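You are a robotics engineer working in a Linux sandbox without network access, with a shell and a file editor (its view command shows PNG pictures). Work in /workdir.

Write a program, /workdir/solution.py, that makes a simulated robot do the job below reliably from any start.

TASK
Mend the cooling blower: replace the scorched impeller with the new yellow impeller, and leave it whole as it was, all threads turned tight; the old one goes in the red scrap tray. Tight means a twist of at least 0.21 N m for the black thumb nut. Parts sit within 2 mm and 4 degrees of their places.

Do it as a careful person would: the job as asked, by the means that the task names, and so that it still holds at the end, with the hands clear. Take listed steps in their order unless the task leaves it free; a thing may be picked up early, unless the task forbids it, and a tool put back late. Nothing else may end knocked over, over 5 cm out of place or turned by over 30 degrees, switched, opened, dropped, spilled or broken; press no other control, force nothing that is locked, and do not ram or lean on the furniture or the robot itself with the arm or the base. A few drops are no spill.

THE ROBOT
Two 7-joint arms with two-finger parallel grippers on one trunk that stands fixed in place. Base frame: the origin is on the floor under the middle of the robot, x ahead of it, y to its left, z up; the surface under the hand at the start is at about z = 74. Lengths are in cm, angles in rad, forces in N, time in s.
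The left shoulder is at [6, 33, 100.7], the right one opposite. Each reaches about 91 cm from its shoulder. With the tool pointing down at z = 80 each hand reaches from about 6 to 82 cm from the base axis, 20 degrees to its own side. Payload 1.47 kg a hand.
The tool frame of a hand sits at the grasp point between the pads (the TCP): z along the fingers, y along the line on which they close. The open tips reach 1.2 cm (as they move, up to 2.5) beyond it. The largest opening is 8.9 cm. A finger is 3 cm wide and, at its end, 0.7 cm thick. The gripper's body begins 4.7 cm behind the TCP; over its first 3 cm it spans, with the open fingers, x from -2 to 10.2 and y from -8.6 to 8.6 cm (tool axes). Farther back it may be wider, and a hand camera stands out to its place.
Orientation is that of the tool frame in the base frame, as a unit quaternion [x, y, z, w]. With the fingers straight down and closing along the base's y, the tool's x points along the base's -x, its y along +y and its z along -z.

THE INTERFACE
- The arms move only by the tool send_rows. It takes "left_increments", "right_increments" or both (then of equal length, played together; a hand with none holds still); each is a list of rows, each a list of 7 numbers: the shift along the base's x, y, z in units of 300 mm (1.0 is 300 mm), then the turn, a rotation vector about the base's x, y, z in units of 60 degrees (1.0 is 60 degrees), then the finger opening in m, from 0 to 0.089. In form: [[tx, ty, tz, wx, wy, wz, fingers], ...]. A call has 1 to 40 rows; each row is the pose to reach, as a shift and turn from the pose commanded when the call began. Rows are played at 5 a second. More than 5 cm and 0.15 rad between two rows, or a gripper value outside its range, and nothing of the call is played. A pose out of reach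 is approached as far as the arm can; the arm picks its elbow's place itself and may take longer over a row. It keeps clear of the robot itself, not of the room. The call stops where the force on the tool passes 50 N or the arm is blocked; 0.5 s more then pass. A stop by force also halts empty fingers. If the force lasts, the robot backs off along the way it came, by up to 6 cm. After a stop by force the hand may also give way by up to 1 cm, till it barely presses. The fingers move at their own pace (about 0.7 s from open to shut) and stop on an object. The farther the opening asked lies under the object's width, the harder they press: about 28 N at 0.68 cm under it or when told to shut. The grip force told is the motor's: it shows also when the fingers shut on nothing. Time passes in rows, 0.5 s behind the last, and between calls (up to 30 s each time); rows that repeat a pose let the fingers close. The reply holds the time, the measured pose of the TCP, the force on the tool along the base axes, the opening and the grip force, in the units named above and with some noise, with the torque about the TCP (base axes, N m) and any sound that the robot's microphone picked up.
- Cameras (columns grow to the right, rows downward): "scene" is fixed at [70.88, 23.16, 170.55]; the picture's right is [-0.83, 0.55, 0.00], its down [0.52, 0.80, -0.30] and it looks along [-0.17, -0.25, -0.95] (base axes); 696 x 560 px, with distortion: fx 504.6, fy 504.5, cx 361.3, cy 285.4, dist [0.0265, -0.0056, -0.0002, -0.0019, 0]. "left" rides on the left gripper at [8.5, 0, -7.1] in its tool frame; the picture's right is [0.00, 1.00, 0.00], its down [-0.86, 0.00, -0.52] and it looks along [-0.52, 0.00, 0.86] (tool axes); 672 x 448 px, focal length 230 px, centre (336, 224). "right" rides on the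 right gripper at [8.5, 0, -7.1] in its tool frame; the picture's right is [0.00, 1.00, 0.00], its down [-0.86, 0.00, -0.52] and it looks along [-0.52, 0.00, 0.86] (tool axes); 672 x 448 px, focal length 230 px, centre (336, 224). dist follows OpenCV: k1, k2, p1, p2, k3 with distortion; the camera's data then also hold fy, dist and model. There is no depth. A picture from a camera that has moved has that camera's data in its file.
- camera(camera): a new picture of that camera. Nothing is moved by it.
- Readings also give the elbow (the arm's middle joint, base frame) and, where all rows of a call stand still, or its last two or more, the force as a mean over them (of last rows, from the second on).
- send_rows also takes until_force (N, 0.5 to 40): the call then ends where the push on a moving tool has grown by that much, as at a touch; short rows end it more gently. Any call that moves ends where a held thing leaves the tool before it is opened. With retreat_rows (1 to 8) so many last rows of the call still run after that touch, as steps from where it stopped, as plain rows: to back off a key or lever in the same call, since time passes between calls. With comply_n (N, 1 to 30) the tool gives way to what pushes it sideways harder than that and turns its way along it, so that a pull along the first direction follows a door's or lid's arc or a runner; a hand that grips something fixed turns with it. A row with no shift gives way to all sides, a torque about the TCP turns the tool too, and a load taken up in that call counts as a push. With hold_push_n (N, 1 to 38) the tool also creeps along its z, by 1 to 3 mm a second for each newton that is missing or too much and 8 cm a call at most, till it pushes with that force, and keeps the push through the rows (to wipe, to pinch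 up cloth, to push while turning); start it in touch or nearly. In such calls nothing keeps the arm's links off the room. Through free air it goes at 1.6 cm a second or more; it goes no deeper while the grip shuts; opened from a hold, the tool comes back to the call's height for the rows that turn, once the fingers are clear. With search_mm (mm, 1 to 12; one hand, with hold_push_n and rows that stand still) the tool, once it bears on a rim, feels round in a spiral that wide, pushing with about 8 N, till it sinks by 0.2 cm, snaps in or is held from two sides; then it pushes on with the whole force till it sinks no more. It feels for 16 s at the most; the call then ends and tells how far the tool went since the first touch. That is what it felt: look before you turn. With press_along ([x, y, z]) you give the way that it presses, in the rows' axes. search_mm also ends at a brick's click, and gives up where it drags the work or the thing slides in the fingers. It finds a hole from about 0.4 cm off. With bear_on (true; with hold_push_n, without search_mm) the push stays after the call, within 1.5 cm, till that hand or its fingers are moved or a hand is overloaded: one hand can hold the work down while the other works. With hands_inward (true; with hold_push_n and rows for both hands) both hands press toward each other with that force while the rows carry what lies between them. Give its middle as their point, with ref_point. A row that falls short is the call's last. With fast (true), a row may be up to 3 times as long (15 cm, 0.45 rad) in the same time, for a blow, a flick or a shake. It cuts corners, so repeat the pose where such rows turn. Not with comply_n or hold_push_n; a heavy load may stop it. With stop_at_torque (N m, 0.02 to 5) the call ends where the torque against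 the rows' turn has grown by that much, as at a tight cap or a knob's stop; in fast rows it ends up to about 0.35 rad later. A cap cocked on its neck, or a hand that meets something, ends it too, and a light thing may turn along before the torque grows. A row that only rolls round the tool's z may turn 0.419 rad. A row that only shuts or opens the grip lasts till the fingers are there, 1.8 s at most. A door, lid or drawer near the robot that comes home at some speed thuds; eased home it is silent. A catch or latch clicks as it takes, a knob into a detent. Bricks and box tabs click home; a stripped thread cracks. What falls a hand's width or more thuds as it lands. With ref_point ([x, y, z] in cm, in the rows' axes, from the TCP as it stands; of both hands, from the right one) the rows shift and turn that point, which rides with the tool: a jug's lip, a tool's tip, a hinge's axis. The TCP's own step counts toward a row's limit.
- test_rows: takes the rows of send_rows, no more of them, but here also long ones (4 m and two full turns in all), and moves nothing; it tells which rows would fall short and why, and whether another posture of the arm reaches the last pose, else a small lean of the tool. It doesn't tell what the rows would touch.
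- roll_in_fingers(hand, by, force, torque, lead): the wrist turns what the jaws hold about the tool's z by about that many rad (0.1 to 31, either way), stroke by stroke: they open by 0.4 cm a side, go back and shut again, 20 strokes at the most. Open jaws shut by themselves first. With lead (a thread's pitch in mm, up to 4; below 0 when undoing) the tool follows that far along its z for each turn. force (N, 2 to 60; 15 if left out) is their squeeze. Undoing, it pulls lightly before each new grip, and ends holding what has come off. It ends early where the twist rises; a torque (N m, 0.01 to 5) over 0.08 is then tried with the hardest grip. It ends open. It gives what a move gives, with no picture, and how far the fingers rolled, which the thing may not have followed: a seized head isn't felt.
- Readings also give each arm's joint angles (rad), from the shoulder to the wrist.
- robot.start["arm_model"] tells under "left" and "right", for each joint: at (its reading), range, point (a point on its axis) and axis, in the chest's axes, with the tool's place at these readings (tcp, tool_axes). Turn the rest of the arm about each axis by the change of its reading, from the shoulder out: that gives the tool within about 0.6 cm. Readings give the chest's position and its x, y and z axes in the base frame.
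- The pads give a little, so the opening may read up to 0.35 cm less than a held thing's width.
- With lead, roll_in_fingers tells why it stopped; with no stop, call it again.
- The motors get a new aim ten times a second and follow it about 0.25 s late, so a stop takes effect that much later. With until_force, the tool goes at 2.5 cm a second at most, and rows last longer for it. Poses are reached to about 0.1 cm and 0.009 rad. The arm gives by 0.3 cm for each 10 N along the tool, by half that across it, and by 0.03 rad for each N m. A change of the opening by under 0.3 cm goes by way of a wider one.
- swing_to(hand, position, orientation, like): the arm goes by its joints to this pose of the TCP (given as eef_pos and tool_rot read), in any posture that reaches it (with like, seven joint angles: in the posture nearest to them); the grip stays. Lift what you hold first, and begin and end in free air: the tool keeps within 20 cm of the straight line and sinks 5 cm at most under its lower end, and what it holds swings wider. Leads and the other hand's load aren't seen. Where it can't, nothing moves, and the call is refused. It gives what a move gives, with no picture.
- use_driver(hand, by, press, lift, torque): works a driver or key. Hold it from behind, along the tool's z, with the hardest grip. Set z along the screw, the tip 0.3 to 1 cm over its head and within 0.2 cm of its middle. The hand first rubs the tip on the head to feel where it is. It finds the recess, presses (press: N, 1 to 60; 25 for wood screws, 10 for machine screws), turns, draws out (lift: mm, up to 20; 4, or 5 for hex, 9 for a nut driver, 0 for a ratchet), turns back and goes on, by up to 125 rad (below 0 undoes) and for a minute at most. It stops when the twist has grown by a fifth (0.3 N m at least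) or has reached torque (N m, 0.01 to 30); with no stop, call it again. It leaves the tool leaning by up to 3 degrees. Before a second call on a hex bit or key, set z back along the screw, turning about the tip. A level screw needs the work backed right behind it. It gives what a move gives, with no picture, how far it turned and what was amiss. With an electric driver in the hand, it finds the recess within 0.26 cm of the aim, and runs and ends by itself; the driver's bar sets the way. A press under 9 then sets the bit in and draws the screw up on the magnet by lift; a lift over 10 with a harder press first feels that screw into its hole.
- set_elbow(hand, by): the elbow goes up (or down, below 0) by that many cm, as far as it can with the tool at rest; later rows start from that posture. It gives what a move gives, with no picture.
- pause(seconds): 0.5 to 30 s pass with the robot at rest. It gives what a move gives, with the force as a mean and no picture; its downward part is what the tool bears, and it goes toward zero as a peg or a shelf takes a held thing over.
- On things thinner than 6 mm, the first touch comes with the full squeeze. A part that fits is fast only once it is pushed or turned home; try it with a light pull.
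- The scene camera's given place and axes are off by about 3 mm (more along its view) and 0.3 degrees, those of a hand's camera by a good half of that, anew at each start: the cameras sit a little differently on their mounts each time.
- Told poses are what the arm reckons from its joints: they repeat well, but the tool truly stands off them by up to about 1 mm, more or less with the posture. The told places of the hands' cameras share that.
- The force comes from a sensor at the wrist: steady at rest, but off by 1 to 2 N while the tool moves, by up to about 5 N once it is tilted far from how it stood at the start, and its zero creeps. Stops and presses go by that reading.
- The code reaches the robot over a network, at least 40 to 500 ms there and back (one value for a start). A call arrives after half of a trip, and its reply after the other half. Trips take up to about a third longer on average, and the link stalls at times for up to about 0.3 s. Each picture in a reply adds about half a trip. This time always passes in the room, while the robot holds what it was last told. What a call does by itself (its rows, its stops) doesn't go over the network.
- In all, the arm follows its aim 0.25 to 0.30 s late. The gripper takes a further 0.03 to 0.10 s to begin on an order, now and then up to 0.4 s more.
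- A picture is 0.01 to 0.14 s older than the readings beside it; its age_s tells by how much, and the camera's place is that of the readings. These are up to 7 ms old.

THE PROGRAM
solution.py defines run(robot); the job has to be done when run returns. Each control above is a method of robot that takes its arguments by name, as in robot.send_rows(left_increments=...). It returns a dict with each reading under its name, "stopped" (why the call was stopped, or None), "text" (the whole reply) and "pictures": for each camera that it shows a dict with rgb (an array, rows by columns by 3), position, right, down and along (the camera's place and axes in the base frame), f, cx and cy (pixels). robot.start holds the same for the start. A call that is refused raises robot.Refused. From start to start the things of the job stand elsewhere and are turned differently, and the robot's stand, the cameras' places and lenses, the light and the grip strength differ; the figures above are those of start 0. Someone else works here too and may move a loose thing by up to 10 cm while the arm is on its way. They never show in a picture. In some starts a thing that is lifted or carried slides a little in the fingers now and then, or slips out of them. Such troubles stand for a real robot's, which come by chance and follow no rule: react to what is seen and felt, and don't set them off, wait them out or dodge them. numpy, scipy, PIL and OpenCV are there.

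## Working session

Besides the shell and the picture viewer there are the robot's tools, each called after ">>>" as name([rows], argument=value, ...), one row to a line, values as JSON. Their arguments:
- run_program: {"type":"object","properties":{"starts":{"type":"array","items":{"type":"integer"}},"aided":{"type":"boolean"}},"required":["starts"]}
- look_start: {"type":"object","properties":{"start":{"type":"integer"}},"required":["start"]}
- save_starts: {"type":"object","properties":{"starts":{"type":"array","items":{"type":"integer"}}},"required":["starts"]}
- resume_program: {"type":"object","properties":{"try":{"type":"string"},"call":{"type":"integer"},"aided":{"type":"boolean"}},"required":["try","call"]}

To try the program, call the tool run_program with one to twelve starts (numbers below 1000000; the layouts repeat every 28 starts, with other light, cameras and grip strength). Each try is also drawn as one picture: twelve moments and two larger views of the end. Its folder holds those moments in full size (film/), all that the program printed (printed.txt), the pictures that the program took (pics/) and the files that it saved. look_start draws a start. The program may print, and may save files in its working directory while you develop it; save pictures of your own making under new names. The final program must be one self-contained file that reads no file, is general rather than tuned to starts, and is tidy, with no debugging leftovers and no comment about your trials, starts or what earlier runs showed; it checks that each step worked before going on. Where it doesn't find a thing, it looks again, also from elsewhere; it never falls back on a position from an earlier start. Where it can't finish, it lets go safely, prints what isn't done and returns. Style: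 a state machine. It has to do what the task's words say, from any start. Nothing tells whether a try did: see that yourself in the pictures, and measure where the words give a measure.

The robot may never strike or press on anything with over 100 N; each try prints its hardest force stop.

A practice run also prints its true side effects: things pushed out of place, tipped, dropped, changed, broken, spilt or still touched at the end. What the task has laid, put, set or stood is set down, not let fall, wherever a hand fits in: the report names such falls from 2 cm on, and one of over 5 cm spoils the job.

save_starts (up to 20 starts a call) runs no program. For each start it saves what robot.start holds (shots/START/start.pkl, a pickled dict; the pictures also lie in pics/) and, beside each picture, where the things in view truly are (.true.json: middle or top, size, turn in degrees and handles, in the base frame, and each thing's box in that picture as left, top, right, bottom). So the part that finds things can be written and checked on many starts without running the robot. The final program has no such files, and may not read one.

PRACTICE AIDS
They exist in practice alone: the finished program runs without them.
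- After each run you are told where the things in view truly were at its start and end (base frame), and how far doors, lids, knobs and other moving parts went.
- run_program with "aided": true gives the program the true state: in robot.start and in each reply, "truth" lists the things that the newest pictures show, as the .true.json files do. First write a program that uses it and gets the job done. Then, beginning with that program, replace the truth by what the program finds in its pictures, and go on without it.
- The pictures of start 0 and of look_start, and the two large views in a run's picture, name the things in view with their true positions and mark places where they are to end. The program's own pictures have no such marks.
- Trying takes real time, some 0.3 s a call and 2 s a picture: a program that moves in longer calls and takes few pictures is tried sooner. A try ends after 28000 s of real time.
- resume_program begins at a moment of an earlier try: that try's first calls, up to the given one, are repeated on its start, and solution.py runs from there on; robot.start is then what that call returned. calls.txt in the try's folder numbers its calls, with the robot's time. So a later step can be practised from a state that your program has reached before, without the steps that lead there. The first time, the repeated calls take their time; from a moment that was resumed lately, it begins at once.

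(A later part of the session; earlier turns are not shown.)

```bash
cd /workdir && sed -n 1,430p dev/p5_job.py
```

```text
# ------------------------------------------------------------------ the job

class State(Enum):
    FIND_BLOWER = auto()
    MEASURE_BLOWER = auto()
    NEXT_PART = auto()
    UNSCREW = auto()
    LIFT_OFF = auto()
    SET_ASIDE = auto()
    SCRAP = auto()
    LOCATE = auto()
    TURN_OVER = auto()
    PICK_UP = auto()
    FIT = auto()
    CHECK_SEAT = auto()
    START_THREAD = auto()
    RUN_DOWN = auto()
    TIGHTEN = auto()
    INSPECT = auto()
    DONE = auto()
    GIVE_UP = auto()


class Job:
    TWISTS = (0.22, 0.28, 0.35)     # N m; the first is tight, the others add a margin
    STROKE = 210.0          # of an upright hand on a nut
    LEANING_STROKE = 90.0
    LEANS = (0.0, 6.0, 9.0, 12.0, 15.0, 18.0, 22.0, 26.0, 30.0, 34.0, 38.0, 42.0, 46.0, 50.0, 55.0, 60.0)
    SWERVES = np.array(sorted(np.arange(-128.0, 129.0, 16.0), key=abs))
    CLOSE_LOOK = 24.0       # the camera's height over the bench
    NEAREST_LOOK = 52.0     # from a shoulder; any nearer, and the elbow swings out behind it
    NEAREST_GRIP = 38.0
    MAX_TROUBLES = 14       # for one step
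    MAX_LIFTS = 12

    def __init__(self, robot):
        self.robot = robot
        self.right = Arm(robot, "right", rest=[43.0, 14.0, 9.0], rest_heading=-30.0)
        self.left = Arm(robot, "left", rest=[34.0, 10.0, 9.0], rest_heading=60.0)
        self.near_nut, self.far_nut = Part("near cover nut", NUT), Part("far cover nut", NUT)
        self.cover, self.shaft_nut = Part("cover", COVER), Part("shaft nut", NUT)
        self.old = Part("scorched impeller", OLD_IMPELLER)
        self.new = Part("yellow impeller", NEW_IMPELLER, fitted=False)
        outside_in = [self.near_nut, self.far_nut, self.cover, self.shaft_nut]
        self.parts = outside_in + [self.old, self.new]
        self.steps = [("remove", part) for part in outside_in + [self.old]]
        self.steps += [("fit", part) for part in [self.new] + outside_in[::-1]]
        self.action = self.part = self.hold = None
        self.blower = self.heading = self.bench = self.tray = None
        self.troubles, self.lifts, self.tried = 0, 0, []

    def run(self):
        """Each state is a method of its name that gives the next state."""
        retry_from = {State.RUN_DOWN: State.START_THREAD, State.TIGHTEN: State.START_THREAD,
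                      State.TURN_OVER: State.LOCATE, State.PICK_UP: State.LOCATE}
        state = State.FIND_BLOWER
        while state not in (State.DONE, State.GIVE_UP):
            if state in (State.SET_ASIDE, State.SCRAP, State.FIT) and not self.hold:
                state = State.LIFT_OFF if self.part.fitted else State.LOCATE
            elif state is State.LOCATE and self.hold:
                state = State.SET_ASIDE
            self.left.wary = self.right.wary = self.troubles > 0
            try:
                state = getattr(self, state.name.lower())()
            except (Trouble, self.robot.Refused) as trouble:
                state = self.recover(retry_from.get(state, state), trouble)
        self.finish(state)

    def recover(self, state, trouble):
        """Note a trouble; gives the state to go on with."""
        print(f"  {state.name}: {trouble}")
        self.troubles += getattr(trouble, "weight", 1)
        if isinstance(trouble, Slipped):
            self.part.heading = self.hold.arm.pose.heading + self.hold.twist
            self.part.foot, self.hold = at_height(self.hold.foot, self.blower[2]), None
            state = State.LOCATE
        elif isinstance(trouble, Missed) and self.part and self.part.fitted:
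            self.part.foot, self.part.fitted = at_height(self.part.seat, self.blower[2]), False
            state = State.LOCATE
        return state if self.troubles < self.MAX_TROUBLES else State.GIVE_UP

    def finish(self, state):
        """Put down what is held, clear the hands and tell how far the job got."""
        for step in (self.set_aside, self.let_go, self.clear_hands):
            try:
                if self.hold or step == self.clear_hands:
                    step()
            except (Trouble, self.robot.Refused) as trouble:
                self.recover(state, trouble)
        if state is State.DONE:
            print("The blower is mended.")
        else:
            left = ([(self.action, self.part)] if self.part else []) + self.steps
            print("Not done:", ", ".join(f"{action} the {part.name}" for action, part in left) or "the last check")

    def let_go(self):
        arm = self.hold.arm
        while self.hold.foot[2] > self.blower[2] and not arm.shift(-2.0 * UP, pace=0.2, guard=4.0):
            pass
        arm.release(self.part.kind.opening)
        self.hold = None

    # -------------------------------------------------------------- getting about

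    @staticmethod
    def hang(hold):
        """The room that the fingers and their load need under the TCP."""
        return hold.kind.sag - (Pose(UP, 0.0, hold.lean).axes @ hold.offset)[2] if hold else 3.8

    def safe_height(self, hold=None):
        """The TCP's height at which the fingers and their load pass over the blower."""
        bench = BENCH_ABOUT if self.blower is None else self.blower[2]
        return max([bench + OPEN_TOP] + [part.top[2] for part in self.others(None)]) + self.hang(hold)

    def clear_hands(self):
        self.withdraw(self.left)
        self.withdraw(self.right)

    def withdraw(self, arm):
        if np.linalg.norm(arm.place - arm.rest.place) > 2.0 or abs(arm.pose.heading - arm.rest.heading) > 10.0:
            self.rise(arm)
            stretch = apart(arm.rest.place, arm.shoulder) * unit(arm.bearing(arm.place))
            self.cross(arm, Pose(at_height(arm.shoulder + stretch, arm.rest.place[2]), arm.pose.heading))
            if arm.is_flipped:
                arm.swing_to_rest()
            arm.move(arm.rest)

    def rise(self, arm):
        below = self.safe_height(self.hold) - arm.place[2]
        if below > 0.3:
            if not self.hold and arm.opening < arm.reading("grip_width") - 0.15:
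                arm.release(arm.reading("grip_width") + 1.2)
            arm.shift(below * UP, pace=1.5)

    def cross(self, arm, goal):
        """Go across to a pose, higher up if something stands in the way."""
        def hindrance(z):
            path = [start.at_least(z)] + start.at_least(z).path_to(goal.at_least(z))
            crowding = [self.bench.crowding(arm, pose, Arm.OPEN, 1.0) for pose in path]
            return max(crowding) - max(crowding[0], crowding[-1])

        start = arm.pose
        low = min(start.place[2], goal.place[2])
        if self.bench and hindrance(low) > 0.5:
            z = min((z for z in np.arange(low, low + LEAFLET_TOP, 2.0)
                     if arm.reaches(start.at_least(z)) and arm.reaches(goal.at_least(z))), key=hindrance, default=low)
            dbg("cross", hindrance(low), z - low, hindrance(z))
            arm.move(start.at_least(z))
            arm.move(goal.at_least(z))
        arm.move(goal)

    def travel(self, arm, goal):
        """Up, across and down to a pose, with the other arm out of the way."""
        for each in (self.left, self.right):
            if each is not arm or each.is_flipped:
                self.withdraw(each)
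        self.rise(arm)
        above = goal.at_least(self.safe_height(self.hold))
        self.cross(arm, above)
        arm.raise_elbow()
        if above.place[2] > goal.place[2] and arm.shift(goal.place - arm.place, pace=0.5, guard=8.0):
            raise Missed("the hand met something on its way down")

    def look_down(self, place, height, arm=None):
        """A view from a height straight over a place, or from as near there as an arm gets."""
        arm = arm or self.nearer_arm(place)
        heading = arm.bearing(place)
        for short in np.arange(min(apart(place, arm.shoulder) - self.NEAREST_LOOK, 0.0), 60.0, 2.0):
            for lean in (12.0, 18.0, 24.0, 30.0):
                pose = Pose(at_height(place, self.blower[2] + height) - short * unit(heading), heading, lean)
                pose = replace(pose, place=pose.place - pose.axes @ Arm.CAMERA).at_least(self.safe_height(self.hold))
                while self.bench and self.bench.crowding(arm, pose, Arm.OPEN, 1.0):
                    pose = pose.raised(1.0)
                if arm.reaches(pose):
                    if not self.hold:
                        arm.opening = Arm.OPEN if arm.place[2] > self.safe_height() - 0.5 else arm.opening
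                    self.travel(arm, pose)
                    return arm.look()
        raise Trouble("no hand gets a view of that place")

    def nearer_arm(self, place):
        right, left = apart(place, self.right.shoulder), apart(place, self.left.shoulder)
        return self.right if right < max(left + 2.0, 78.0) else self.left

    def survey(self):
        """Look over the whole bench and note the bare mat, the tray and the new impeller."""
        views = [self.look_down(self.blower + turned(offset, self.heading), 42.0, self.right)
                 for offset in ((8.0, 2.0), (-14.0, 8.0))]
        views.append(View(self.robot.camera(camera="scene")["pictures"]["scene"]))
        self.bench = self.bench or Bench(views, self.blower, self.heading)
        self.bench.bare = self.bench.bare_mat(views)
        trays = [find_tray(views[k], self.blower + TRAY_RIM * UP, 35.0) for k in (1, 0, 2)]
        self.tray = next((tray for tray in trays if tray is not None), self.tray)
        if not self.new.fitted:
            places = self.yellow_places(views, self.blower, 40.0)
            self.new.foot = places[0] if places else self.new.foot
        self.furnish()
        return views

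    def yellow_places(self, views, near, within):
        """Where yellow impellers stand on the mat; the leaflet's drawings have no mat round them."""
        places = []
        for view in views:
            for middle in find_yellow(view, at_height(near, self.blower[2] + 1.2), within):
                foot = at_height(middle, self.blower[2])
                around = view.colours(foot + circle(5.5, 36)[None])
                if is_green(around).mean() > 0.3 and self.bench.grid.read(self.bench.top, foot):
                    places.append(foot)
        return places

    def others(self, part):
        return [other for other in self.parts if other is not part and other.top is not None]

    def furnish(self, part=None, planned=()):
        """Bring the bench's obstacles up to date for handling a part."""
        tops = [outline for other in self.others(part) + list(planned) for outline in other.tops()]
        leaving = part.outline(part.foot, part.heading) if part and part.foot is not None else None
        self.bench.furnish(self.tray, tops, leaving)

    # -------------------------------------------------------------- planning

    def stroke(self, hold):
        return self.LEANING_STROKE if hold.lean else self.STROKE

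    def seat_heading(self, part, hold, end=0):
        """The hand's heading at a part's seat; for a nut, at one end (-1 or 1) of a stroke."""
        if part.kind is COVER:
            return self.heading - hold.twist
        return self.right.bearing(part.seat) + (end * self.stroke(hold) / 2 if part.kind is NUT else 0.0)

    def gets_to(self, hold, pose):
        """Whether an arm can bring its hand down to a pose while the other one rests."""
        other = self.left if hold.arm is self.right else self.right
        return (hold.arm.reaches(pose) and hold.arm.reaches(pose.at_least(self.safe_height(hold)))
                and apart(pose.place, other.rest.place) > 22.0)

    def can_fit(self, part, hold):
        return hold.arm is self.right and hold.exact and all(
            self.gets_to(hold, hold.pose(part.seat, self.seat_heading(part, hold, end))) for end in (-1, 1))

    def fitting_hold(self, part):
        """The most upright hold with which the right hand works on a part at its seat."""
        for hold in (Hold.of(self.right, part.kind, lean) for lean in self.LEANS):
            if self.can_fit(part, hold):
                return hold
        raise Trouble(f"the {part.name} is out of reach")

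    def clear_pose(self, hold, foot, headings, margin):
        """The first pose for a part at a place that keeps the hand clear of other things, or None."""
        for pose in (hold.pose(foot, heading) for heading in headings):
            if self.gets_to(hold, pose) and not self.bench.crowding(hold.arm, pose, hold.kind.opening, margin):
                return pose
        return None

    def grips(self, hold, foot, heading):
        """The (hold, pose) pairs, one for each heading of the hand, that reach a part standing at a place."""
        headings = [heading + 90.0, heading - 90.0] if hold.kind is COVER else []
        for pose in (hold.pose(foot, way) for way in headings + list(hold.arm.bearing(foot) + self.SWERVES)):
            if self.gets_to(hold, pose):
                yield replace(hold, twist=heading - pose.heading), pose

    def tries_at(self, place):
        """How often a hand has reached for the part at a place."""
        return sum(apart(place, pose.place) < 3.0 for pose in self.tried)

    def choose_grip(self, part, kind):
        """The hold and pose for taking a loose part: if possible, a hold that will do for fitting it."""
        def cost(grip):
            hold, pose = grip
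            awkward = max(self.blower[2] + LEAFLET_TOP + 8.0 - hold.arm.limb(pose)[-1, 2],
                          self.NEAREST_GRIP + hold.lean / 2 - apart(pose.place, hold.arm.shoulder), 0.0)
            failed = [apart(pose.place, old.place) < 3.0 and abs(pose.heading - old.heading) < 15.0
                      for old in self.tried]
            return (hold.lean + 25.0 * (not self.can_fit(part, hold)) + 10.0 * awkward * (hold.arm is self.right)
                    + 30.0 * self.bench.crowding(hold.arm, pose, kind.opening, 0.3) + 150.0 * sum(failed)
                    + abs(wrap(4 * hold.twist)) * (part.lie is Lie.ON_EDGE) / 2)

        self.furnish(part)
        holds = [Hold.of(arm, kind, lean) for arm in (self.right, self.left) for lean in self.LEANS]
        holds += [replace(hold, offset=hold.offset - [0.9, 0.0, 0.0], exact=False) for hold in holds if not hold.lean]
        grips = [grip for hold in holds for grip in self.grips(hold, part.foot, part.heading)]
        if not grips:
            raise Trouble(f"no hand gets at the {part.name}")
        return min(grips, key=cost)

    def spots(self, part, lean):
        """Bare places (foot, heading) for a part, the handy and roomy ones first."""
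        bench, kind, read = self.bench, part.kind, self.bench.grid.read
        feet = bench.grid.points[::2, ::2][bench.room[::2, ::2] > min(kind.radius, 5.0)]
        feet = feet[apart(feet, self.right.shoulder) < self.right.reach + lean / 2]
        too_near = np.maximum(self.NEAREST_GRIP + lean / 2 - apart(feet, self.right.shoulder), 0)
        way = (apart(feet, part.seat) + 8.0 * too_near + np.maximum(12.0 - read(bench.from_edge, feet), 0)
               + 3.0 * np.maximum(10.0 - read(bench.from_tall, feet), 0))
        least, ample = (1.2, 3.2) if kind is NUT else (0.7, 2.0)
        options = []
        for turn in np.arange(-180.0, 180.0, 15.0) if kind is COVER else [0.0]:
            room = read(bench.room, part.outline(feet[:, None], self.heading + turn)).min(1)
            cost = way + 10.0 * np.maximum(ample - room, 0) + abs(turn) / 10.0
            options += [(cost[k], k, self.heading + turn) for k in np.flatnonzero(room > least)]
        return [(feet[k], heading) for _, k, heading in sorted(options)]

    def choose_spot(self, part, hold):
        """A place (foot, heading, pose) to stand a part on, from which it can be fitted."""
        planned = []
        if part.kind is NUT and self.action == "remove" and self.cover.fitted:
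            foot, heading, _ = self.choose_spot(self.cover, self.fitting_hold(self.cover))
            planned = [replace(self.cover, fitted=False, foot=foot, heading=heading)]
        self.furnish(part, planned)
        kind, now = part.kind, hold.arm.pose.heading
        later = Hold.of(self.right, kind, max(self.fitting_hold(part).lean, 15.0 * (part is self.new)))
        for margin, (foot, heading) in product((1.0, 0.3), self.spots(part, later.lean)):
            headings = sorted(hold.arm.bearing(foot) + self.SWERVES, key=lambda way: abs(way - now))
            pose = self.clear_pose(hold, foot, [heading - hold.twist] if kind is COVER else headings, margin)
            grips = self.grips(later, foot + 0.6 * unit(self.right.bearing(foot)), heading)
            if pose and any(self.can_fit(part, grip) and not self.bench.crowding(grip.arm, at, kind.opening, margin)
                            for grip, at in grips):
                return foot, heading, pose
        raise Trouble(f"there is no room for the {part.name}")

    # -------------------------------------------------------------- finding the blower

    def find_blower(self):
        """Find the blower roughly, then look at it from close by."""
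        ahead = at_height(self.right.shoulder / 2 + self.left.shoulder / 2 + 55.0 * unit(0.0), BENCH_ABOUT)
        tops = (COVER_NUT_SEAT + NUT_HEIGHT) * UP
        self.right.raise_elbow(tolerance=2.0)
        self.clear_hands()
        self.blower = ahead
        found = find_blower(View(self.robot.camera(camera="scene")["pictures"]["scene"]), ahead + tops, 35.0)
        guess = found[0] if found else ahead + tops
        found = find_blower(self.look_down(guess + 8.0 * unit(70.0 * self.troubles), 40.0, self.right), guess, 25.0)
        if not found:
            raise Trouble("the blower is not in view")
        self.blower, self.heading = found[0] - tops, found[1]
        return State.MEASURE_BLOWER

    def measure_blower(self):
        """Place the studs exactly, and true the hand's camera on them."""
        arm, top = self.right, (COVER_NUT_SEAT + NUT_HEIGHT) * UP
        rings = sorted((self.blower + top + end * STUD_OFFSET * unit(self.heading) for end in (-1, 1)),
                       key=lambda ring: apart(ring, arm.shoulder))
        sightings = []
        for k, swerve, height in ((0, -100.0, 9.0), (0, -10.0, 5.0), (0, 100.0, 5.0), (None, 65.0, 9.0)):
            place = (self.blower + top if k is None else rings[k]) + height * UP
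            self.travel(arm, Pose(place, arm.bearing(place) + swerve * (1.0 - 0.12 * (self.troubles % 4))))
            view = arm.look()
            for index, ring in enumerate(rings):
                point = find_mark(view, BRASS_RING, ring, 2.0)
                if point is not None:
                    sightings.append((index, view.picture, view.project(point)))
        if min(sum(index == k for index, _, _ in sightings) for k in (0, 1)) < 2 or len(sightings) < 6:
            raise Trouble("the cover nuts are not seen clearly")

        def misses(guess):
            pixels = [View(picture, guess[6:]).project(guess[3 * index:3 * index + 3]) - pixel
                      for index, picture, pixel in sightings]
            return np.r_[np.ravel(pixels) / 0.3, guess[6:9] / 0.2, guess[9:] / 0.004, (guess[2] - guess[5]) / 0.02]

        fit = least_squares(misses, np.r_[rings[0], rings[1], arm.mount], loss="soft_l1", x_scale="jac")
        near, far, arm.mount = fit.x[:3], fit.x[3:6], fit.x[6:]
        if abs(apart(near, far) - 2 * STUD_OFFSET) > 0.15:
            raise Trouble("the cover nuts are not as far apart as the studs")

        arm.opening = 1.5
        self.travel(arm, Pose(near + (tip_length(1.5) + 0.8) * UP, arm.bearing(near)))
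        if not arm.shift(-1.6 * UP, pace=0.08, guard=3.0):
            raise Trouble("the cover nut is not felt where it was seen")
        error = arm.place[2] - tip_length(1.5) - near[2]
        arm.shift(0.8 * UP)
        arm.mount[:3] += error * View(sightings[0][1]).axes @ UP
        self.blower = at_height((near + far) / 2, near[2] + error) - top
        self.heading += wrap(2 * (heading_of(far - near) - self.heading)) / 2
        seats = ((self.near_nut, near, COVER_NUT_SEAT), (self.far_nut, far, COVER_NUT_SEAT),
                 (self.cover, self.blower, COVER_SEAT), (self.shaft_nut, self.blower, SHAFT_NUT_SEAT),
                 (self.old, self.blower, IMPELLER_SEAT), (self.new, self.blower, IMPELLER_SEAT))
        for part, place, height in seats:
            part.seat, part.heading = at_height(place, self.blower[2] + height), self.heading
        dbg("measure", near, far, arm.mount, error, self.blower, self.heading, fit.fun)
        return State.NEXT_PART

    def next_part(self):
        self.troubles, self.lifts, self.tried = 0, 0, []
        if not self.steps:
            self.action = self.part = None
            return State.INSPECT
        self.action, self.part = self.steps.pop(0)
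        print(f"{self.action} the {self.part.name}")
        return State.LOCATE if self.action == "fit" else self.taking_off()

    def taking_off(self):
        """The state that takes the part off its stud."""
        return State.UNSCREW if self.part.kind is NUT else State.LIFT_OFF

    def fastening(self):
        """The state that follows once the part is on its stud."""
        return State.START_THREAD if self.part.kind is NUT else State.CHECK_SEAT

    # -------------------------------------------------------------- taking hold and letting go

    def hover(self, part, end=0):
        """Bring the open right hand over a part's stud; gives its hold there."""
        kind, hold = part.kind, self.fitting_hold(part)
        self.right.release(kind.opening)
        over = part.seat + (kind.height - kind.tips + 1.9) * UP
        self.travel(self.right, hold.pose(over, self.seat_heading(part, hold, end)))
        return hold

    def height_on_stud(self, part, hold):
        """How high over its seat the tips of the hovering fingers feel a part, or None."""
        arm, kind, over = hold.arm, part.kind, at_height(part.seat, hold.foot[2])
        arm.align(over, hold.offset, 0.05)
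        longer = tip_length(arm.grip(kind.width - 0.6)) - tip_length(kind.width)
        touched = arm.shift(-2.5 * UP, pace=0.09, guard=3.0)
        rise = hold.foot[2] + kind.tips - longer - kind.height - part.seat[2]
        dbg("on stud", part.name, touched, rise)
        arm.shift(over - hold.foot)
        arm.grip(kind.opening)
        return rise if touched else None

    def close_on(self, part, hold, foot, slack=0.3):
        """From just over a part, bring the fingers down round it, short by slack at the most, and shut them."""
        arm = hold.arm
        arm.align(at_height(foot, hold.foot[2]), hold.offset, 0.05)
        if arm.shift((foot[2] - hold.foot[2]) * UP, pace=0.3, guard=4.0) and hold.foot[2] > foot[2] + slack:
            arm.shift(UP)
            raise Missed(f"the fingers met something over the {part.name}")
        if abs(arm.grip(0.0) - part.kind.width) > 0.35:
            arm.release(part.kind.opening)
            raise Missed(f"the fingers missed the {part.name}")
```

```bash
cd /workdir && sed -n 431,860p dev/p5_job.py
```

```text
    def grip_on_stud(self, part, end=0, rise=0.0):
        """Take hold of a part that is rise over its seat; after a trouble, feel first how high it is."""
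        hold = self.hover(part, end)
        if self.troubles:
            rise = self.height_on_stud(part, hold)
        if rise is None:
            raise Missed(f"the {part.name} is not on its stud")
        self.close_on(part, hold, part.seat + (rise if rise > 0.15 else 0.0) * UP)
        return hold

    def take(self, hold):
        """Lift the gripped part off whatever it stands on."""
        part, arm = self.part, hold.arm
        width, height = arm.grip(0.0), hold.foot[2]
        lift = max(part.seat[2] + part.kind.entry - height, 0.0) + 0.5 if apart(hold.foot, part.seat) < 1.0 else 1.0
        if arm.shift(lift * UP, pace=0.3, guard=15.0):
            arm.shift((height - hold.foot[2]) * UP, pace=0.2, guard=5.0)
            arm.release(hold.kind.opening)
            raise Trouble(f"the {part.name} sticks")
        self.hold, arm.held_width, self.tried = hold, max(width, 1.0), []
        part.fitted, part.foot = False, None
        self.lifts += 1

    def see_load(self):
        """The held part's mark and how far it has slid from its place, or None and infinity."""
        hold = self.hold
        view = hold.arm.look()
        expected = hold.foot + hold.kind.height * UP if hold.seen is None else view.position + hold.seen @ view.axes
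        mark = find_mark(view, hold.kind.mark, expected, 1.0)
        dbg("load", self.part.name, None if mark is None else (mark - expected) @ hold.arm.axes)
        return mark, np.inf if mark is None else apart(mark, expected)

    def set_down(self, foot):
        """Lower the held part till it stands at the height of a place, and let go."""
        part, hold, arm = self.part, self.hold, self.hold.arm
        touched = arm.shift((foot[2] + 1.0 - hold.foot[2]) * UP, pace=0.25, guard=6.0)
        touched = touched or arm.shift(-4.5 * UP, pace=0.15, guard=3.0)
        short = hold.foot[2] - foot[2]
        propped = short > 2.4 or (short > 0.6 and self.see_load()[1] < 0.3)
        if not touched or (propped and not self.tries_at(arm.place)):
            self.tried.append(arm.pose)
            self.rise(arm)
            self.survey()
            raise Trouble(f"the {part.name} found no footing")
        part.foot, self.hold, self.tried = at_height(hold.foot, foot[2]), None, []
        arm.release(hold.kind.opening)
        self.rise(arm)

    # -------------------------------------------------------------- nuts

    def turn_nut(self, hold, angle, rise=0.0, per_row=None, rest=0, **options):
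        """Turn the hand about the nut's stud; True if a stop ended the turn."""
        arm = hold.arm
        if hold.lean:
            options["ref_point"] = (arm.axes @ hold.offset).tolist()
        rows = arm.turn_rows(angle, rise, per_row or (8.0 if hold.lean else 23.5))
        return arm.play(rows + rows[-1:] * rest, **options)

    def regrip(self, hold, end, rise, squeeze):
        """Let go of the nut, swing back to an end of the stroke and take it again, rise over its seat."""
        arm, nut = hold.arm, self.part
        arm.release(NUT.opening)
        self.turn_nut(hold, self.seat_heading(nut, hold, end) - arm.pose.heading)
        arm.raise_elbow(tolerance=8.0)
        arm.align(nut.seat + rise * UP, hold.offset, 0.1)
        if abs(arm.grip(max(NUT.width - squeeze, 0.0)) - NUT.width) > 0.3:
            arm.release(NUT.opening)
            raise Missed(f"the fingers missed the {nut.name}")

    def is_threaded(self, arm):
        """Try the held nut with a light pull."""
        height = arm.place[2]
        arm.shift(0.6 * UP, pace=0.08, guard=4.0)
        return arm.place[2] < height + 0.15

    def unscrew(self):
        nut, arm = self.part, self.right
        self.survey()
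        self.choose_spot(nut, self.fitting_hold(nut))
        hold = self.grip_on_stud(nut, -1)
        stroke = self.stroke(hold)
        lead = PITCH * stroke / 360.0
        self.turn_nut(hold, 15.0, per_row=3.0)
        self.turn_nut(hold, stroke - 15.0, lead)
        for rise in np.arange(hold.foot[2] - nut.seat[2], 2.0 * THREAD_TOP, lead):
            self.regrip(hold, -1, min(rise, THREAD_TOP), 0.6)
            self.turn_nut(hold, stroke, lead)
            if rise + lead > 0.75 * THREAD_TOP and not self.is_threaded(arm):
                self.take(hold)
                return State.SET_ASIDE
        raise Trouble(f"the {nut.name} does not come off")

    def start_thread(self):
        """Turn the nut under a light push until a pull shows that its thread has taken."""
        nut, arm = self.part, self.right
        hold, self.hold, arm.held_width, nut.fitted = self.hold, None, None, True
        if not hold or hold.lean != self.fitting_hold(nut).lean:
            hold = self.grip_on_stud(nut, 1, hold.foot[2] - nut.seat[2] if hold else 0.0)
            if hold.foot[2] < nut.seat[2] + THREAD_TOP / 2:
                return State.RUN_DOWN
        stroke = self.stroke(hold)
        for _ in range(int(540.0 / stroke) + 1):
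            self.turn_nut(hold, -stroke, per_row=8.0, hold_push_n=3.0, press_along=[0.0, 0.0, -1.0])
            dbg("started", hold.foot - nut.seat)
            if self.is_threaded(arm):
                return State.RUN_DOWN
            arm.shift(-1.0 * UP, pace=0.08, guard=3.0)
            if hold.foot[2] - nut.seat[2] > NUT.engaged:
                break
            self.regrip(hold, 1, hold.foot[2] - nut.seat[2], 0.6)
        self.take(hold)
        return self.recover(State.SET_ASIDE, Trouble(f"the thread of the {nut.name} does not take"))

    def run_down(self):
        """Spin the nut with a light grip till it meets its seat."""
        hold = self.fitting_hold(self.part)
        stroke = self.stroke(hold)
        lead = PITCH * stroke / 360.0
        for rise in np.arange(min(hold.foot[2] - self.part.seat[2], THREAD_TOP), -0.4, -lead):
            self.regrip(hold, 1, max(rise, 0.0), 0.35)
            if self.turn_nut(hold, -stroke, -lead * (rise > 0), stop_at_torque=0.12) and rise < 0.3:
                dbg("met seat", rise)
                break
        return State.TIGHTEN

    def withstands(self, hold, twist):
        """Turn the nut on with the hardest grip; True if its twist rises that high before the pads slip."""
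        self.regrip(hold, 1, 0.0, NUT.width)
        return self.turn_nut(hold, -min(self.stroke(hold), 150.0), per_row=5.0, stop_at_torque=twist)

    def tighten(self):
        """Raise the nut's twist step by step, as far as the grip allows."""
        hold, reached = self.fitting_hold(self.part), None
        for twist in self.TWISTS:
            if not any(self.withstands(hold, twist) for _ in range(3)):
                break
            reached = twist
        if not reached:
            raise Trouble(f"the {self.part.name} does not get tight")
        print(f"  tight at {reached:.2f} N m")
        return State.CHECK_SEAT

    # -------------------------------------------------------------- taking apart

    def lift_off(self):
        part = self.part
        self.survey()
        if part is not self.old:
            self.choose_spot(part, self.fitting_hold(part))
        elif self.tray is None:
            raise Trouble("the scrap tray is not in view")
        self.take(self.grip_on_stud(part))
        return State.SCRAP if part is self.old else State.SET_ASIDE

    def set_aside(self):
        foot, self.part.heading, pose = self.choose_spot(self.part, self.hold)
        self.travel(self.hold.arm, pose.raised(5.0))
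        self.set_down(foot)
        if self.action == "remove":
            return State.NEXT_PART
        return State.LOCATE if self.lifts < self.MAX_LIFTS else State.GIVE_UP

    def scrap(self):
        hold, arm = self.hold, self.hold.arm
        foot = at_height(self.tray.mean(0), self.blower[2] + TRAY_FLOOR)
        self.furnish(self.old)
        pose = self.clear_pose(hold, foot, arm.bearing(foot) + self.SWERVES, 0.3)
        if not pose:
            self.set_aside()
            return self.recover(State.LOCATE, Trouble("the hand does not get into the scrap tray"))
        self.travel(arm, pose.raised(TRAY_RIM + 2.0))
        if tray_has_moved(arm.look(), self.tray):
            self.survey()
            if apart(self.tray.mean(0), foot) > 1.0:
                raise Trouble("the scrap tray has been moved")
            dbg("tray false alarm")
            self.travel(arm, pose.raised(TRAY_RIM + 2.0))
        self.set_down(foot)
        return State.NEXT_PART if self.is_scrapped() else self.recover(State.LOCATE, Trouble("the tray is empty"))

    def is_scrapped(self):
        return any(tray_is_filled(view, self.tray) for view in self.survey()[:2])

    # -------------------------------------------------------------- loose parts

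    def sight(self, part, view, near, within):
        """Where a view shows a part standing on the mat, as (foot, heading), or None."""
        near = at_height(near, self.blower[2])
        top = near + part.kind.height * UP
        if part.kind is COVER:
            found = find_cover(view, near + COVER_THICKNESS * UP, within)
            return found and (at_height(found[0], near[2]), found[1])
        if part is self.new:
            places = self.yellow_places([view], near, within)
        else:
            places = [point for _, point in spot_marks(view, part.kind.mark, top, within)[:12]
                      if self.may_be(part, view, point) and fit_mark(view, part.kind.mark, point) is not None]
        return (at_height(min(places, key=lambda place: apart(place, near)), near[2]), 0.0) if places else None

    def may_be(self, part, view, mark):
        """Whether a mark has the part's colour round it and is not another part's own."""
        if part.kind.bladed and part.kind.tint(view.colours(mark + circle(1.8, 24)[None])).mean() < 0.3:
            return False
        if any(apart(view.slide(mark, other.top[2]), other.top) < 1.0 and mark[2] < other.top[2] + 0.5
               for other in self.others(part)):
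            return False
        return self.bench.may_hold(view, mark)

    def range_part(self, part, view, near):
        """The foot of a part that may lie at any height, from a second view beside the first; or None."""
        arm, near = self.nearer_arm(near), at_height(near, self.blower[2] + part.kind.height)
        for side in (90.0, -90.0):
            other = self.look_down(near + 7.0 * unit(arm.bearing(near) + side), self.CLOSE_LOOK, arm)
            tops = [top for top in range_marks(view, other, part.kind.mark, near, 12.0, np.arange(11.0))
                    if self.may_be(part, view, top)]
            if tops:
                return min(tops, key=lambda top: apart(top, near)) - part.kind.height * UP
        return None

    def sight_upset(self, part, view, near, within):
        """Where a view shows a nut or an impeller lying any way up, as (foot, axis if on edge), or None."""
        kind, grid, found = part.kind, self.bench.grid, []
        self.furnish(part)
        for floor in (0.0, TRAY_FLOOR, PLATE_TOP, IMPELLER_SEAT, COVER_NUT_SEAT) if kind.tint else ():
            level = at_height(near, self.blower[2] + floor + 0.7 * kind.height)
            for middle, axis in find_discs(view, kind.radius, kind.tint, level, within):
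                borne = np.abs(grid.read(self.bench.known, middle + circle(0.5)) - floor).min() < 0.2
                if borne and self.may_be(part, view, middle) and self.tries_at(middle) < 4:
                    found.append((at_height(middle, self.blower[2] + floor), axis))
        return min(found, key=lambda disc: apart(disc[0], near), default=None)

    def likely_places(self, part):
        """Where to look for a loose part: where it was left, all over the mat, on the blower, in the tray."""
        left_at = self.blower if part.foot is None else part.foot
        yield left_at
        views = self.survey()
        for sight in (self.sight, self.sight_upset):
            for found in filter(None, (sight(part, view, left_at, 38.0) for view in views)):
                yield found[0]
        yield self.blower
        if self.tray is not None:
            yield self.tray.mean(0)

    def centre_on(self, sight, part, view, place):
        """Sight a part, once more from over it if it lies well aside; gives the view and what was found."""
        found = sight(part, view, place, 14.0)
        if found and apart(found[0], place) > 2.5:
            view = self.look_down(found[0], self.CLOSE_LOOK)
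            found = sight(part, view, found[0], 6.0)
        return view, found

    def examine(self, part, place):
        """Look for a part round a place; gives its foot, its heading and how it lies, or None."""
        view, found = self.centre_on(self.sight, part, self.look_down(place, self.CLOSE_LOOK), place)
        if found and not self.troubles:
            return (*found, Lie.ON_MAT)
        kind, near = part.kind, found[0] if found else place
        foot = self.range_part(part, view, near)
        dbg("ranged", part.name, found, foot)
        if foot is None or kind.bladed:
            view, disc = self.centre_on(self.sight_upset, part, view, near)
            dbg("upset", disc)
            if foot is None and not disc:
                return self.feel_for(part) if apart(place, part.seat) < STUD_OFFSET + 1.0 else None
            foot = disc[0] if foot is None else foot
            if disc and disc[1] is not None and apart(foot, disc[0]) < kind.radius:
                return (*disc, Lie.ON_EDGE)
            top = foot + kind.height * UP
            if not (shows_blades(view, top) if kind.bladed else find_mark(view, kind.mark, top, 1.0) is not None):
                return foot, 0.0, Lie.UPSIDE_DOWN
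        if found and apart(foot, found[0]) < 0.6 and foot[2] < self.blower[2] + 0.25:
            return (*found, Lie.ON_MAT)
        return foot, found[1] if found else part.heading, Lie.ASTRAY

    def feel_for(self, part):
        """Feel for a part on its stud, where its mark may not show; gives what examine gives."""
        rise = self.height_on_stud(part, self.hover(part))
        return None if rise is None else (part.seat + rise * UP, part.heading, Lie.ASTRAY)

    def locate(self):
        part = self.part
        if self.tried:
            self.survey()
        for found in filter(None, (self.examine(part, place) for place in self.likely_places(part))):
            part.foot, part.heading, part.lie = found
            if part.kind is not COVER and part.is_on_stud(part.foot, 0.3):
                part.fitted, part.foot = True, None
                return self.fastening() if self.action == "fit" else self.taking_off()
            return State.PICK_UP if part.lie in (Lie.ON_MAT, Lie.ASTRAY) else State.TURN_OVER
        if part is self.old and self.is_scrapped():
            return State.NEXT_PART
        raise Lost(f"the {part.name} is not to be seen")

    def rolling_grip(self, kind, foot, axis):
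        """The (hold, pose) from which the left hand can roll an upset part on, or None; axis is None off its edge."""
        on_edge = axis is not None
        headings = (axis, axis + 180.0) if on_edge else self.left.bearing(foot) + self.SWERVES
        for lean in (-19.0, -8.0, 0.0, 12.0) if on_edge else (-19.0,):
            hold = Hold.rolling(self.left, kind, lean, on_edge)
            pose = self.clear_pose(hold, foot, headings, 0.3)
            if pose:
                return hold, pose
        return None

    def turning_spot(self, hold, on_edge):
        """A place (foot, pose) to stand an upset part on: if possible, one where it can be rolled further."""
        bench, arm, kind = self.bench, hold.arm, hold.kind
        feet = bench.grid.points[::3, ::3][bench.room[::3, ::3] > kind.radius + 0.6]
        cost = apart(feet, arm.place) + 30.0 * np.maximum(kind.radius + 1.8 - bench.grid.read(bench.room, feet), 0)
        for anywhere, foot in product((False, True), feet[np.argsort(cost)]):
            axis = self.left.bearing(foot)
            headings = axis - hold.twist + np.array([0.0, 180.0]) if on_edge else arm.bearing(foot) + self.SWERVES
            pose = self.clear_pose(hold, foot, headings, 1.0)
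            if pose and (anywhere or self.rolling_grip(kind, foot + unit(axis), axis if on_edge else None)):
                return foot, pose
        raise Trouble(f"there is no room to turn the {self.part.name} over")

    def turn_over(self):
        """Roll an upset part from its back to its edge or on to a face; failing room, move it to where there is."""
        part, on_edge = self.part, self.part.lie is Lie.ON_EDGE
        kind = part.kind.upset(on_edge)
        self.furnish(part)
        rolling = self.rolling_grip(kind, part.foot, part.heading if on_edge else None)
        hold, pose = rolling or self.choose_grip(part, kind)
        self.tried.append(pose)
        arm = hold.arm
        arm.opening = kind.opening
        self.travel(arm, pose.raised(kind.width + 1.0))
        arm.shift(pose.place - arm.place, pace=0.25, guard=4.0)
        width = arm.grip(0.0)
        dbg("turn over", part.lie, bool(rolling), arm.side, hold.lean, pose.heading, width)
        if not 0.5 * kind.height < width < 1.2 * kind.width:
            arm.release(kind.opening)
            raise Trouble(f"the fingers missed the {part.name}")
        self.take(hold)
        self.rise(arm)
        if rolling:
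            self.hold = hold = hold.rolled(on_edge)
        foot, pose = self.turning_spot(hold, on_edge or bool(rolling))
        if rolling:
            arm.move(Pose(arm.place, arm.bearing(arm.place), max(arm.pose.lean, 0.0)))
        self.travel(arm, pose.raised(5.0))
        self.set_down(foot)
        self.withdraw(arm)
        return self.recover(State.LOCATE, Trouble(f"the {part.name} had fallen over"))

    # -------------------------------------------------------------- putting together

    def pick_up(self):
        part, kind, on_mat = self.part, self.part.kind, self.part.lie is Lie.ON_MAT
        hold, pose = self.choose_grip(part, kind)
        self.tried.append(pose)
        arm = hold.arm
        arm.opening = kind.opening
        self.travel(arm, pose.raised(4.0))
        mark = find_mark(arm.look(), kind.mark, part.top, 1.2)
        dbg("pick", arm.side, hold.lean, pose.heading, self.can_fit(part, hold), part.top, mark, part.heading, arm.limb(pose)[-1, 2])
        if mark is not None:
            part.foot = mark - kind.height * UP
        elif on_mat and self.tries_at(pose.place) < 2:
            raise Trouble(f"the {part.name} is no longer where it was seen")
        self.close_on(part, hold, part.foot, kind.height - kind.tips - 0.3)
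        view = arm.look()
        mark = find_mark(view, kind.mark, part.top, 0.8)
        exact = hold.exact and on_mat and mark is not None and hold.foot[2] < part.foot[2] + 0.3
        top = part.top if mark is None else mark
        dbg("held", exact, (top - kind.height * UP - arm.place) @ arm.axes - hold.offset)
        hold = replace(hold, offset=(top - kind.height * UP - arm.place) @ arm.axes, exact=exact,
                       twist=part.heading - arm.pose.heading, seen=view.axes @ (top - view.position))
        if on_mat:
            self.bench.bare |= self.bench.footprint(part.outline(part.foot, part.heading))
        self.take(hold)
        if self.action == "fit" and self.can_fit(part, hold):
            return State.FIT
        return State.SCRAP if part is self.old else State.SET_ASIDE

    def fit(self):
        """Bring the held part over its stud and lower it on."""
        part, kind, hold, arm = self.part, self.part.kind, self.hold, self.hold.arm
        self.travel(arm, hold.pose(part.seat, self.seat_heading(part, hold, 1)).at_least(self.safe_height(hold)))
        mark, slid = self.see_load()
        if slid > 0.08:
            return self.recover(State.SET_ASIDE, Trouble(f"the {part.name} has slid in the fingers"))
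        self.hold = hold = replace(hold, offset=(at_height(mark, hold.foot[2]) - arm.place) @ arm.axes)
        over = part.seat + (kind.entry + 0.4) * UP
        if not arm.shift(over - hold.foot, pace=0.25, guard=4.0):
            arm.align(over, hold.offset)
            arm.shift(-1.2 * UP, pace=0.08, guard=3.0)
        dbg("entry", hold.foot - part.seat)
        if max(kind.engaged, kind.entry - 0.5) < hold.foot[2] - part.seat[2] < kind.entry + 0.25:
            arm.play([arm.row()] * 3, hold_push_n=5.0, search_mm=3.0, press_along=[0.0, 0.0, -1.0])
            dbg("searched", hold.foot - part.seat)
        if kind is not NUT and hold.foot[2] - part.seat[2] < kind.entry - 0.3:
            arm.shift((part.seat[2] - 0.4 - hold.foot[2]) * UP, pace=0.15, guard=6.0)
        dbg("seated", hold.foot - part.seat)
        if not part.is_on_stud(hold.foot):
            self.take(hold)
            return self.recover(State.SET_ASIDE, Trouble(f"the {part.name} does not go on"))
        if kind is not NUT:
            self.hold, part.fitted, part.heading = None, True, self.heading
            arm.release(kind.opening)
        return self.fastening()

    def check_seat(self):
        part = self.part
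        rise = self.height_on_stud(part, self.hover(part))
        if rise is None or rise > 0.2:
            return self.recover(self.taking_off(), Trouble(f"the {part.name} does not sit home"))
        return State.NEXT_PART

    def inspect(self):
        """See that the scorched impeller still lies in the tray."""
        if self.is_scrapped():
            return State.DONE
        self.action, self.part = "remove", self.old
        return self.recover(State.LOCATE, Trouble("the tray is empty"))


def run(robot):
    Job(robot).run()
```

```bash
cd /workdir && cat dev/show.sh dev/pic.py dev/brief.sh; cat dev/x_slip.py; ls runs | tail -15; ls runs/026* | head -30
```

```text
#!/bin/bash
# show.sh RUN FROM TO : compact log between two calls
awk -v a=$2 -v b=$3 '/^   [0-9]+ /{n=$1} n>=a&&n<=b&&NF' /workdir/runs/$1/printed.txt | sed -E 's/ T=\[[^]]*\]//; s/ j3=[-0-9.]+//; s/stopped in row [0-9]+ \((right|left) hand\): //; s/ t=[0-9]+//; s/array//g' | cut -c1-${4:-150}
import sys,glob,re
# pic.py run call... -> picture files of these camera calls
sys.path.insert(0,'/workdir/dev')
def pics(run):
    calls=[int(m.group(1)) for m in (re.match(r'   (\d+) camera',l) for l in open(f'/workdir/runs/{run}/printed.txt')) if m]
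    files=sorted((f for f in glob.glob(f'/workdir/runs/{run}/pics/*.png') if '/000_' not in f),key=lambda f:int(f.split('/')[-1].split('_')[0]))
    return dict(zip(calls,files))
if __name__=='__main__':
    P=pics(sys.argv[1]); print(*[P[min(P,key=lambda c:abs(c-int(a)-.1))] for a in sys.argv[2:]])
#!/bin/bash
# brief.sh RUNPREFIX : troubles and extras of each try (at most 25 lines each)
for d in /workdir/runs/$1*; do echo "== $(basename $d)"; grep -E '^DROP|^  [A-Z_]+:|EXTRA|^Not done|^The |Traceback|Error|^(remove|fit) ' $d/printed.txt | grep -v "EXTRA \['hardest" | sed -E 's/^   ([0-9]+) .*(t=[0-9]+).*EXTRA/  \1 \2/' | cut -c1-150 | uniq -c | sed -E 's/^ +1 //' | awk '/^(remove|fit) /{step=$0;next}/^The blower is/{print;next}{if(step!=""){print " ["step"]";step=""};print}' | head -${2:-25}; done

# practice harness: opens the grip at a random row of a carry
P_SLIP={'nut':0.45,'cover':0.6,'impeller':0.8}
class Slipper(Logged):
    left=None
    def send_rows(s,**k):
        send=Logged.__getattr__(s,'send_rows'); j=s.job
        key=[a for a in k if 'increments' in a][0]; rows=k[key]
        if s.left is None or not j.hold or j.hold.arm.side not in key or 'hold_push_n' in k or rows[-1][6]>0: return send(**k)
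        if len(rows)<s.left:
            s.left=max(s.left-len(rows)-3,1); return send(**k)
        k[key]=rows[:s.left]; s.left=None; l=send(**k)
        if l['stopped']: return l
        side=key.split('_')[0]
        send(**{key:[[0]*6+[min(l[side+'_grip_width']/100+.008,.089)]]}); l=send(**{key:[[0]*7]})
        T=[t for t in Logged.__getattr__(s,'camera')(camera='scene')['truth'] if j.part.name.split()[-1] in t['name'] and (j.part.kind in (NUT,COVER) or j.part.name in t['name'])]
        T=[t for t in T if j.part.kind is not NUT or all(apart(t['centre'],p.top)>.3 for p in j.others(j.part) if p.kind is NUT)]
        print('DROP',j.action,j.part.name,'call',s.n,'from',(np.array(l[side+'_eef_pos'])-j.blower).round(1).tolist(),'to',[((np.array(t['centre'])-j.blower).round(1).tolist(),t['tilt']) for t in T])
        return l
class SlipJob(Job):
    def take(s,hold):
        super().take(hold); s.robot.left=None
        if (s.action,s.part) not in s.done:
            s.done.add((s.action,s.part))
            if s.rng.random()<P_SLIP[s.part.name.split()[-1]]: s.robot.left=int(s.rng.integers(1,36))
def run(robot):
    r=Slipper(robot); j=r.job=SlipJob(r); j.done=set()
    j.rng=np.random.default_rng(int(np.asarray(robot.start['pictures']['right']['rgb']).sum()))
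    j.run(); print(" "*4200)
025_start209
025_start210
025_start211
026_start112
026_start113
026_start116
026_start117
026_start118
026_start119
026_start120
026_start122
026_start123
026_start124
026_start126
026_start127
runs/026_start112:
calls.txt
film
film.png
log.pkl
pics
printed.txt
solution.py

runs/026_start113:
calls.txt
film
film.png
log.pkl
pics
printed.txt
solution.py

runs/026_start116:
calls.txt
film
film.png
log.pkl
pics
printed.txt
solution.py

runs/026_start117:
calls.txt
film
```

```bash
cd /workdir && dev/show.sh 026_start113 208 250 170
```

```text
   208 r 3 p=[61.41, -2.95, 90.23] h=90.1 F=[0.0, -0.2, -1.1] w=5.59 g=21.6   
   209 r 1 p=[60.67, -0.48, 90.22] h=90.1 F=[-0.4, -0.4, -1.3] w=5.59 g=22.0   
   210 r 1 p=[60.69, -0.53, 90.33] h=90.1 F=[0.0, -0.2, -0.2] w=6.39 g=0.1   
   211 r 1 p=[60.69, -0.53, 90.33] h=90.1 F=[-0.3, -0.1, -0.6] w=0.0 g=17.8   
   212 camera scene
      truth blower cover (56.9, 9.9, 75.5) -115.0 180
DROP remove cover call 212 from [-0.8, 2.4, 16.3] to [([-4.6, 12.9, 1.5], 180)]
  SET_ASIDE: it slipped out of the fingers
   213 r 9 p=[54.79, -4.05, 89.27] h=30.8 F=[0.1, 0.1, -0.2] w=8.88 g=0.0 {'until_force': 12.0}  
   214 camera right
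   215 r 3 p=[51.68, 1.41, 89.3] h=36.7 F=[0.1, 0.0, -0.5] w=8.88 g=0.0 {'until_force': 12.0}  
   216 camera right
   # ranged cover None [56.925  9.953 73.764]
   217 r 8 p=[56.9, 9.88, 87.42] h=90.3 F=[-0.4, -0.1, -0.4] w=7.2 g=0.0 {'until_force': 12.0}  
   218 r 14 p=[56.95, 9.97, 80.86] h=90.2 F=[-0.3, 0.0, -0.4] w=7.2 g=0.1 {'until_force': 8.0}  
   219 camera right
   # pick right 0.0 90.081 True [56.925  9.953 76.764] [56.97   9.877 76.764] 0.081 114.444
   220 r 1 p=[56.95, 9.97, 80.86] h=90.2 F=[-0.2, 0.0, -0.5] w=7.2 g=0.0   
   221 r 1 p=[57.05, 9.87, 80.86] h=90.2 F=[-0.1, 0.0, -0.5] w=7.2 g=0.0   
   222 r 1 p=[56.93, 9.79, 80.8] h=90.2 F=[0.4, -0.1, -0.5] w=7.2 g=0.0   
   223 r 1 p=[56.94, 9.94, 80.93] h=90.2 F=[0.1, 0.1, -0.5] w=7.2 g=0.0   
   224 r 1 p=[57.02, 9.87, 80.81] h=90.2 F=[-0.3, 0.0, -0.7] w=7.2 g=0.0   
   225 r 14 p=[56.99, 9.82, 78.83] h=90.2 F=[-0.1, -0.3, 0.4] w=7.2 g=0.1 {'until_force': 4.0} STOP the force on the tool changed by as much as was asked; the commanded p
   226 r 2 p=[56.94, 9.83, 79.83] h=90.2 F=[0.3, -0.2, -0.6] w=7.2 g=0.0   
  LOCATE: the fingers met something over the cover
   227 r 6 p=[56.98, 9.81, 87.48] h=90.2 F=[0.0, -0.3, -0.6] w=7.2 g=0.1   
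   228 r 10 p=[63.3, -3.99, 107.36] h=27.1 F=[0.1, -0.2, -0.5] w=7.2 g=0.1 {'until_force': 12.0}  
   229 camera right
   230 r 8 p=[42.43, 0.39, 107.24] h=42.0 F=[0.1, 0.1, -0.5] w=8.88 g=0.1 {'until_force': 12.0}  
   231 camera right
   232 camera scene
   233 r 7 p=[51.72, 5.46, 89.34] h=40.3 F=[0.1, 0.2, -0.2] w=8.88 g=0.0 {'until_force': 12.0}  
   234 camera right
   235 r 3 p=[47.75, 10.31, 89.35] h=46.3 F=[0.0, 0.2, -0.7] w=8.88 g=0.2 {'until_force': 12.0}  
   236 camera right
   # ranged cover None [56.889  9.941 73.806]
   237 r 4 p=[56.9, 10.0, 87.49] h=55.9 F=[-0.5, 0.1, -0.1] w=7.2 g=0.0 {'until_force': 12.0}  
   238 r 14 p=[56.88, 9.88, 80.77] h=55.9 F=[-0.2, -0.1, -0.7] w=7.2 g=0.1 {'until_force': 8.0}  
   239 camera right
   # pick right 0.0 56.161 True [56.889  9.941 76.806] [56.942  9.89  76.806] 0.081 114.5
   240 r 1 p=[56.87, 9.88, 80.8] h=55.9 F=[-0.3, 0.0, -0.4] w=7.2 g=0.1   
   241 r 1 p=[57.01, 9.88, 80.75] h=55.9 F=[-0.2, 0.2, -0.3] w=7.2 g=0.1   
   242 r 1 p=[56.86, 9.87, 80.79] h=55.9 F=[-0.3, 0.0, -0.7] w=7.2 g=0.1   
   243 r 1 p=[56.95, 9.9, 80.8] h=55.9 F=[0.0, 0.4, -0.2] w=7.2 g=0.1   
   244 r 14 p=[56.94, 9.89, 78.83] h=55.9 F=[-0.3, -0.5, 0.5] w=7.2 g=0.1 {'until_force': 4.0} STOP the force on the tool changed by as much as was asked; the commanded p
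   245 r 2 p=[56.92, 9.92, 79.79] h=55.9 F=[-0.1, -0.3, -0.9] w=7.2 g=0.0   
  LOCATE: the fingers met something over the cover
   246 r 6 p=[56.96, 9.88, 87.51] h=55.9 F=[-0.5, -0.2, -0.4] w=7.2 g=0.0   
   247 r 9 p=[63.34, -4.06, 107.33] h=27.0 F=[-0.1, -0.2, -1.0] w=7.2 g=0.1 {'until_force': 12.0}  
   248 camera right
   249 r 8 p=[42.38, 0.37, 107.34] h=42.4 F=[0.0, 0.2, -0.4] w=8.88 g=0.0 {'until_force': 12.0}  
   250 camera right
```

```bash
cd /workdir && grep -E '^  [A-Z_]+:|# |DROP|truth thumb|truth.*nut' runs/026_start123/printed.txt | cut -c1-170 | sed -n 1,90p
```

```text
      truth black thumb nut (49.7, -13.0, 82.5) -180.0 0
      truth black thumb nut (56.5, -13.0, 82.9) -180.0 0
      truth black thumb nut (63.3, -13.0, 82.5) -180.0 0
   # measure [ 49.632 -12.991  83.063] [ 63.191 -12.999  83.062] [ 0.155  0.028 -0.225 -0.001 -0.001 -0.   ] 0.207 [ 56.412 -12.995  73.97 ] -0.032 [ 0.16  -0.093  0.001 
      truth black thumb nut (44.6, -29.1, 74.7) -25.0 0
      truth black thumb nut (77.7, -15.2, 74.7) -75.0 180
DROP remove far cover nut call 161 from [16.8, -5.6, 13.8] to [([21.3, -2.2, 0.7], 180), ([36.1, -5.0, 2.6], 0)]
  SET_ASIDE: it slipped out of the fingers
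   # ranged far cover nut None None
   # upset (array([ 77.67 , -15.168,  73.97 ]), None)
   # turn over Lie.UPSIDE_DOWN False right 9.0 13.97 2.79
  LOCATE: the far cover nut had fallen over
      truth black thumb nut (57.8, 3.8, 74.7) -54.0 180
   # ranged far cover nut None None
   # upset (array([57.671,  3.824, 73.97 ]), None)
   # turn over Lie.UPSIDE_DOWN False right 0.0 35.471 2.79
  LOCATE: the far cover nut had fallen over
   # ranged far cover nut None None
   # upset (array([57.678,  3.872, 73.97 ]), None)
   # turn over Lie.UPSIDE_DOWN False right 0.0 35.502 2.79
  LOCATE: the far cover nut had fallen over
   # ranged far cover nut None None
   # upset (array([57.672,  3.748, 73.97 ]), None)
   # turn over Lie.UPSIDE_DOWN False right 0.0 35.415 2.79
  LOCATE: the far cover nut had fallen over
   # ranged far cover nut None None
   # upset (array([57.755,  3.888, 73.97 ]), None)
   # turn over Lie.UPSIDE_DOWN False right 0.0 35.474 2.79
  LOCATE: the far cover nut had fallen over
      truth black thumb nut (57.7, 3.8, 74.7) -54.0 180
   # ranged far cover nut None None
   # upset (array([57.627,  3.8  , 73.97 ]), None)
   # turn over Lie.UPSIDE_DOWN False right 0.0 35.476 2.79
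  LOCATE: the far cover nut had fallen over
      truth black thumb nut (57.7, 3.7, 74.7) -54.0 180
   # ranged far cover nut None None
   # upset (array([57.633,  3.733, 73.97 ]), None)
   # turn over Lie.UPSIDE_DOWN False right 0.0 35.424 2.79
  LOCATE: the far cover nut had fallen over
   # ranged far cover nut None None
   # upset (array([57.65 ,  3.863, 73.97 ]), None)
   # turn over Lie.UPSIDE_DOWN False right 0.0 35.511 2.79
  LOCATE: the far cover nut had fallen over
   # ranged far cover nut None None
   # upset (array([57.6 ,  3.81, 73.97]), None)
   # turn over Lie.UPSIDE_DOWN False right 0.0 35.498 2.79
  LOCATE: the far cover nut had fallen over
   # ranged far cover nut None None
   # upset (array([57.703,  3.79 , 73.97 ]), None)
   # turn over Lie.UPSIDE_DOWN False right 0.0 35.429 2.79
  LOCATE: the far cover nut had fallen over
   # ranged far cover nut None None
   # upset (array([57.619,  3.795, 73.97 ]), None)
   # turn over Lie.UPSIDE_DOWN False right 0.0 35.477 2.79
  LOCATE: the far cover nut had fallen over
   # ranged far cover nut None None
   # upset (array([57.652,  3.795, 73.97 ]), None)
   # turn over Lie.UPSIDE_DOWN False right 0.0 35.46 2.79
  LOCATE: the far cover nut had fallen over
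      truth black thumb nut (57.7, 3.7, 74.7) -55.0 180
   # ranged far cover nut None None
   # upset (array([57.587,  3.777, 73.97 ]), None)
   # turn over Lie.UPSIDE_DOWN False right 0.0 35.48 2.79
  LOCATE: the far cover nut had fallen over
```

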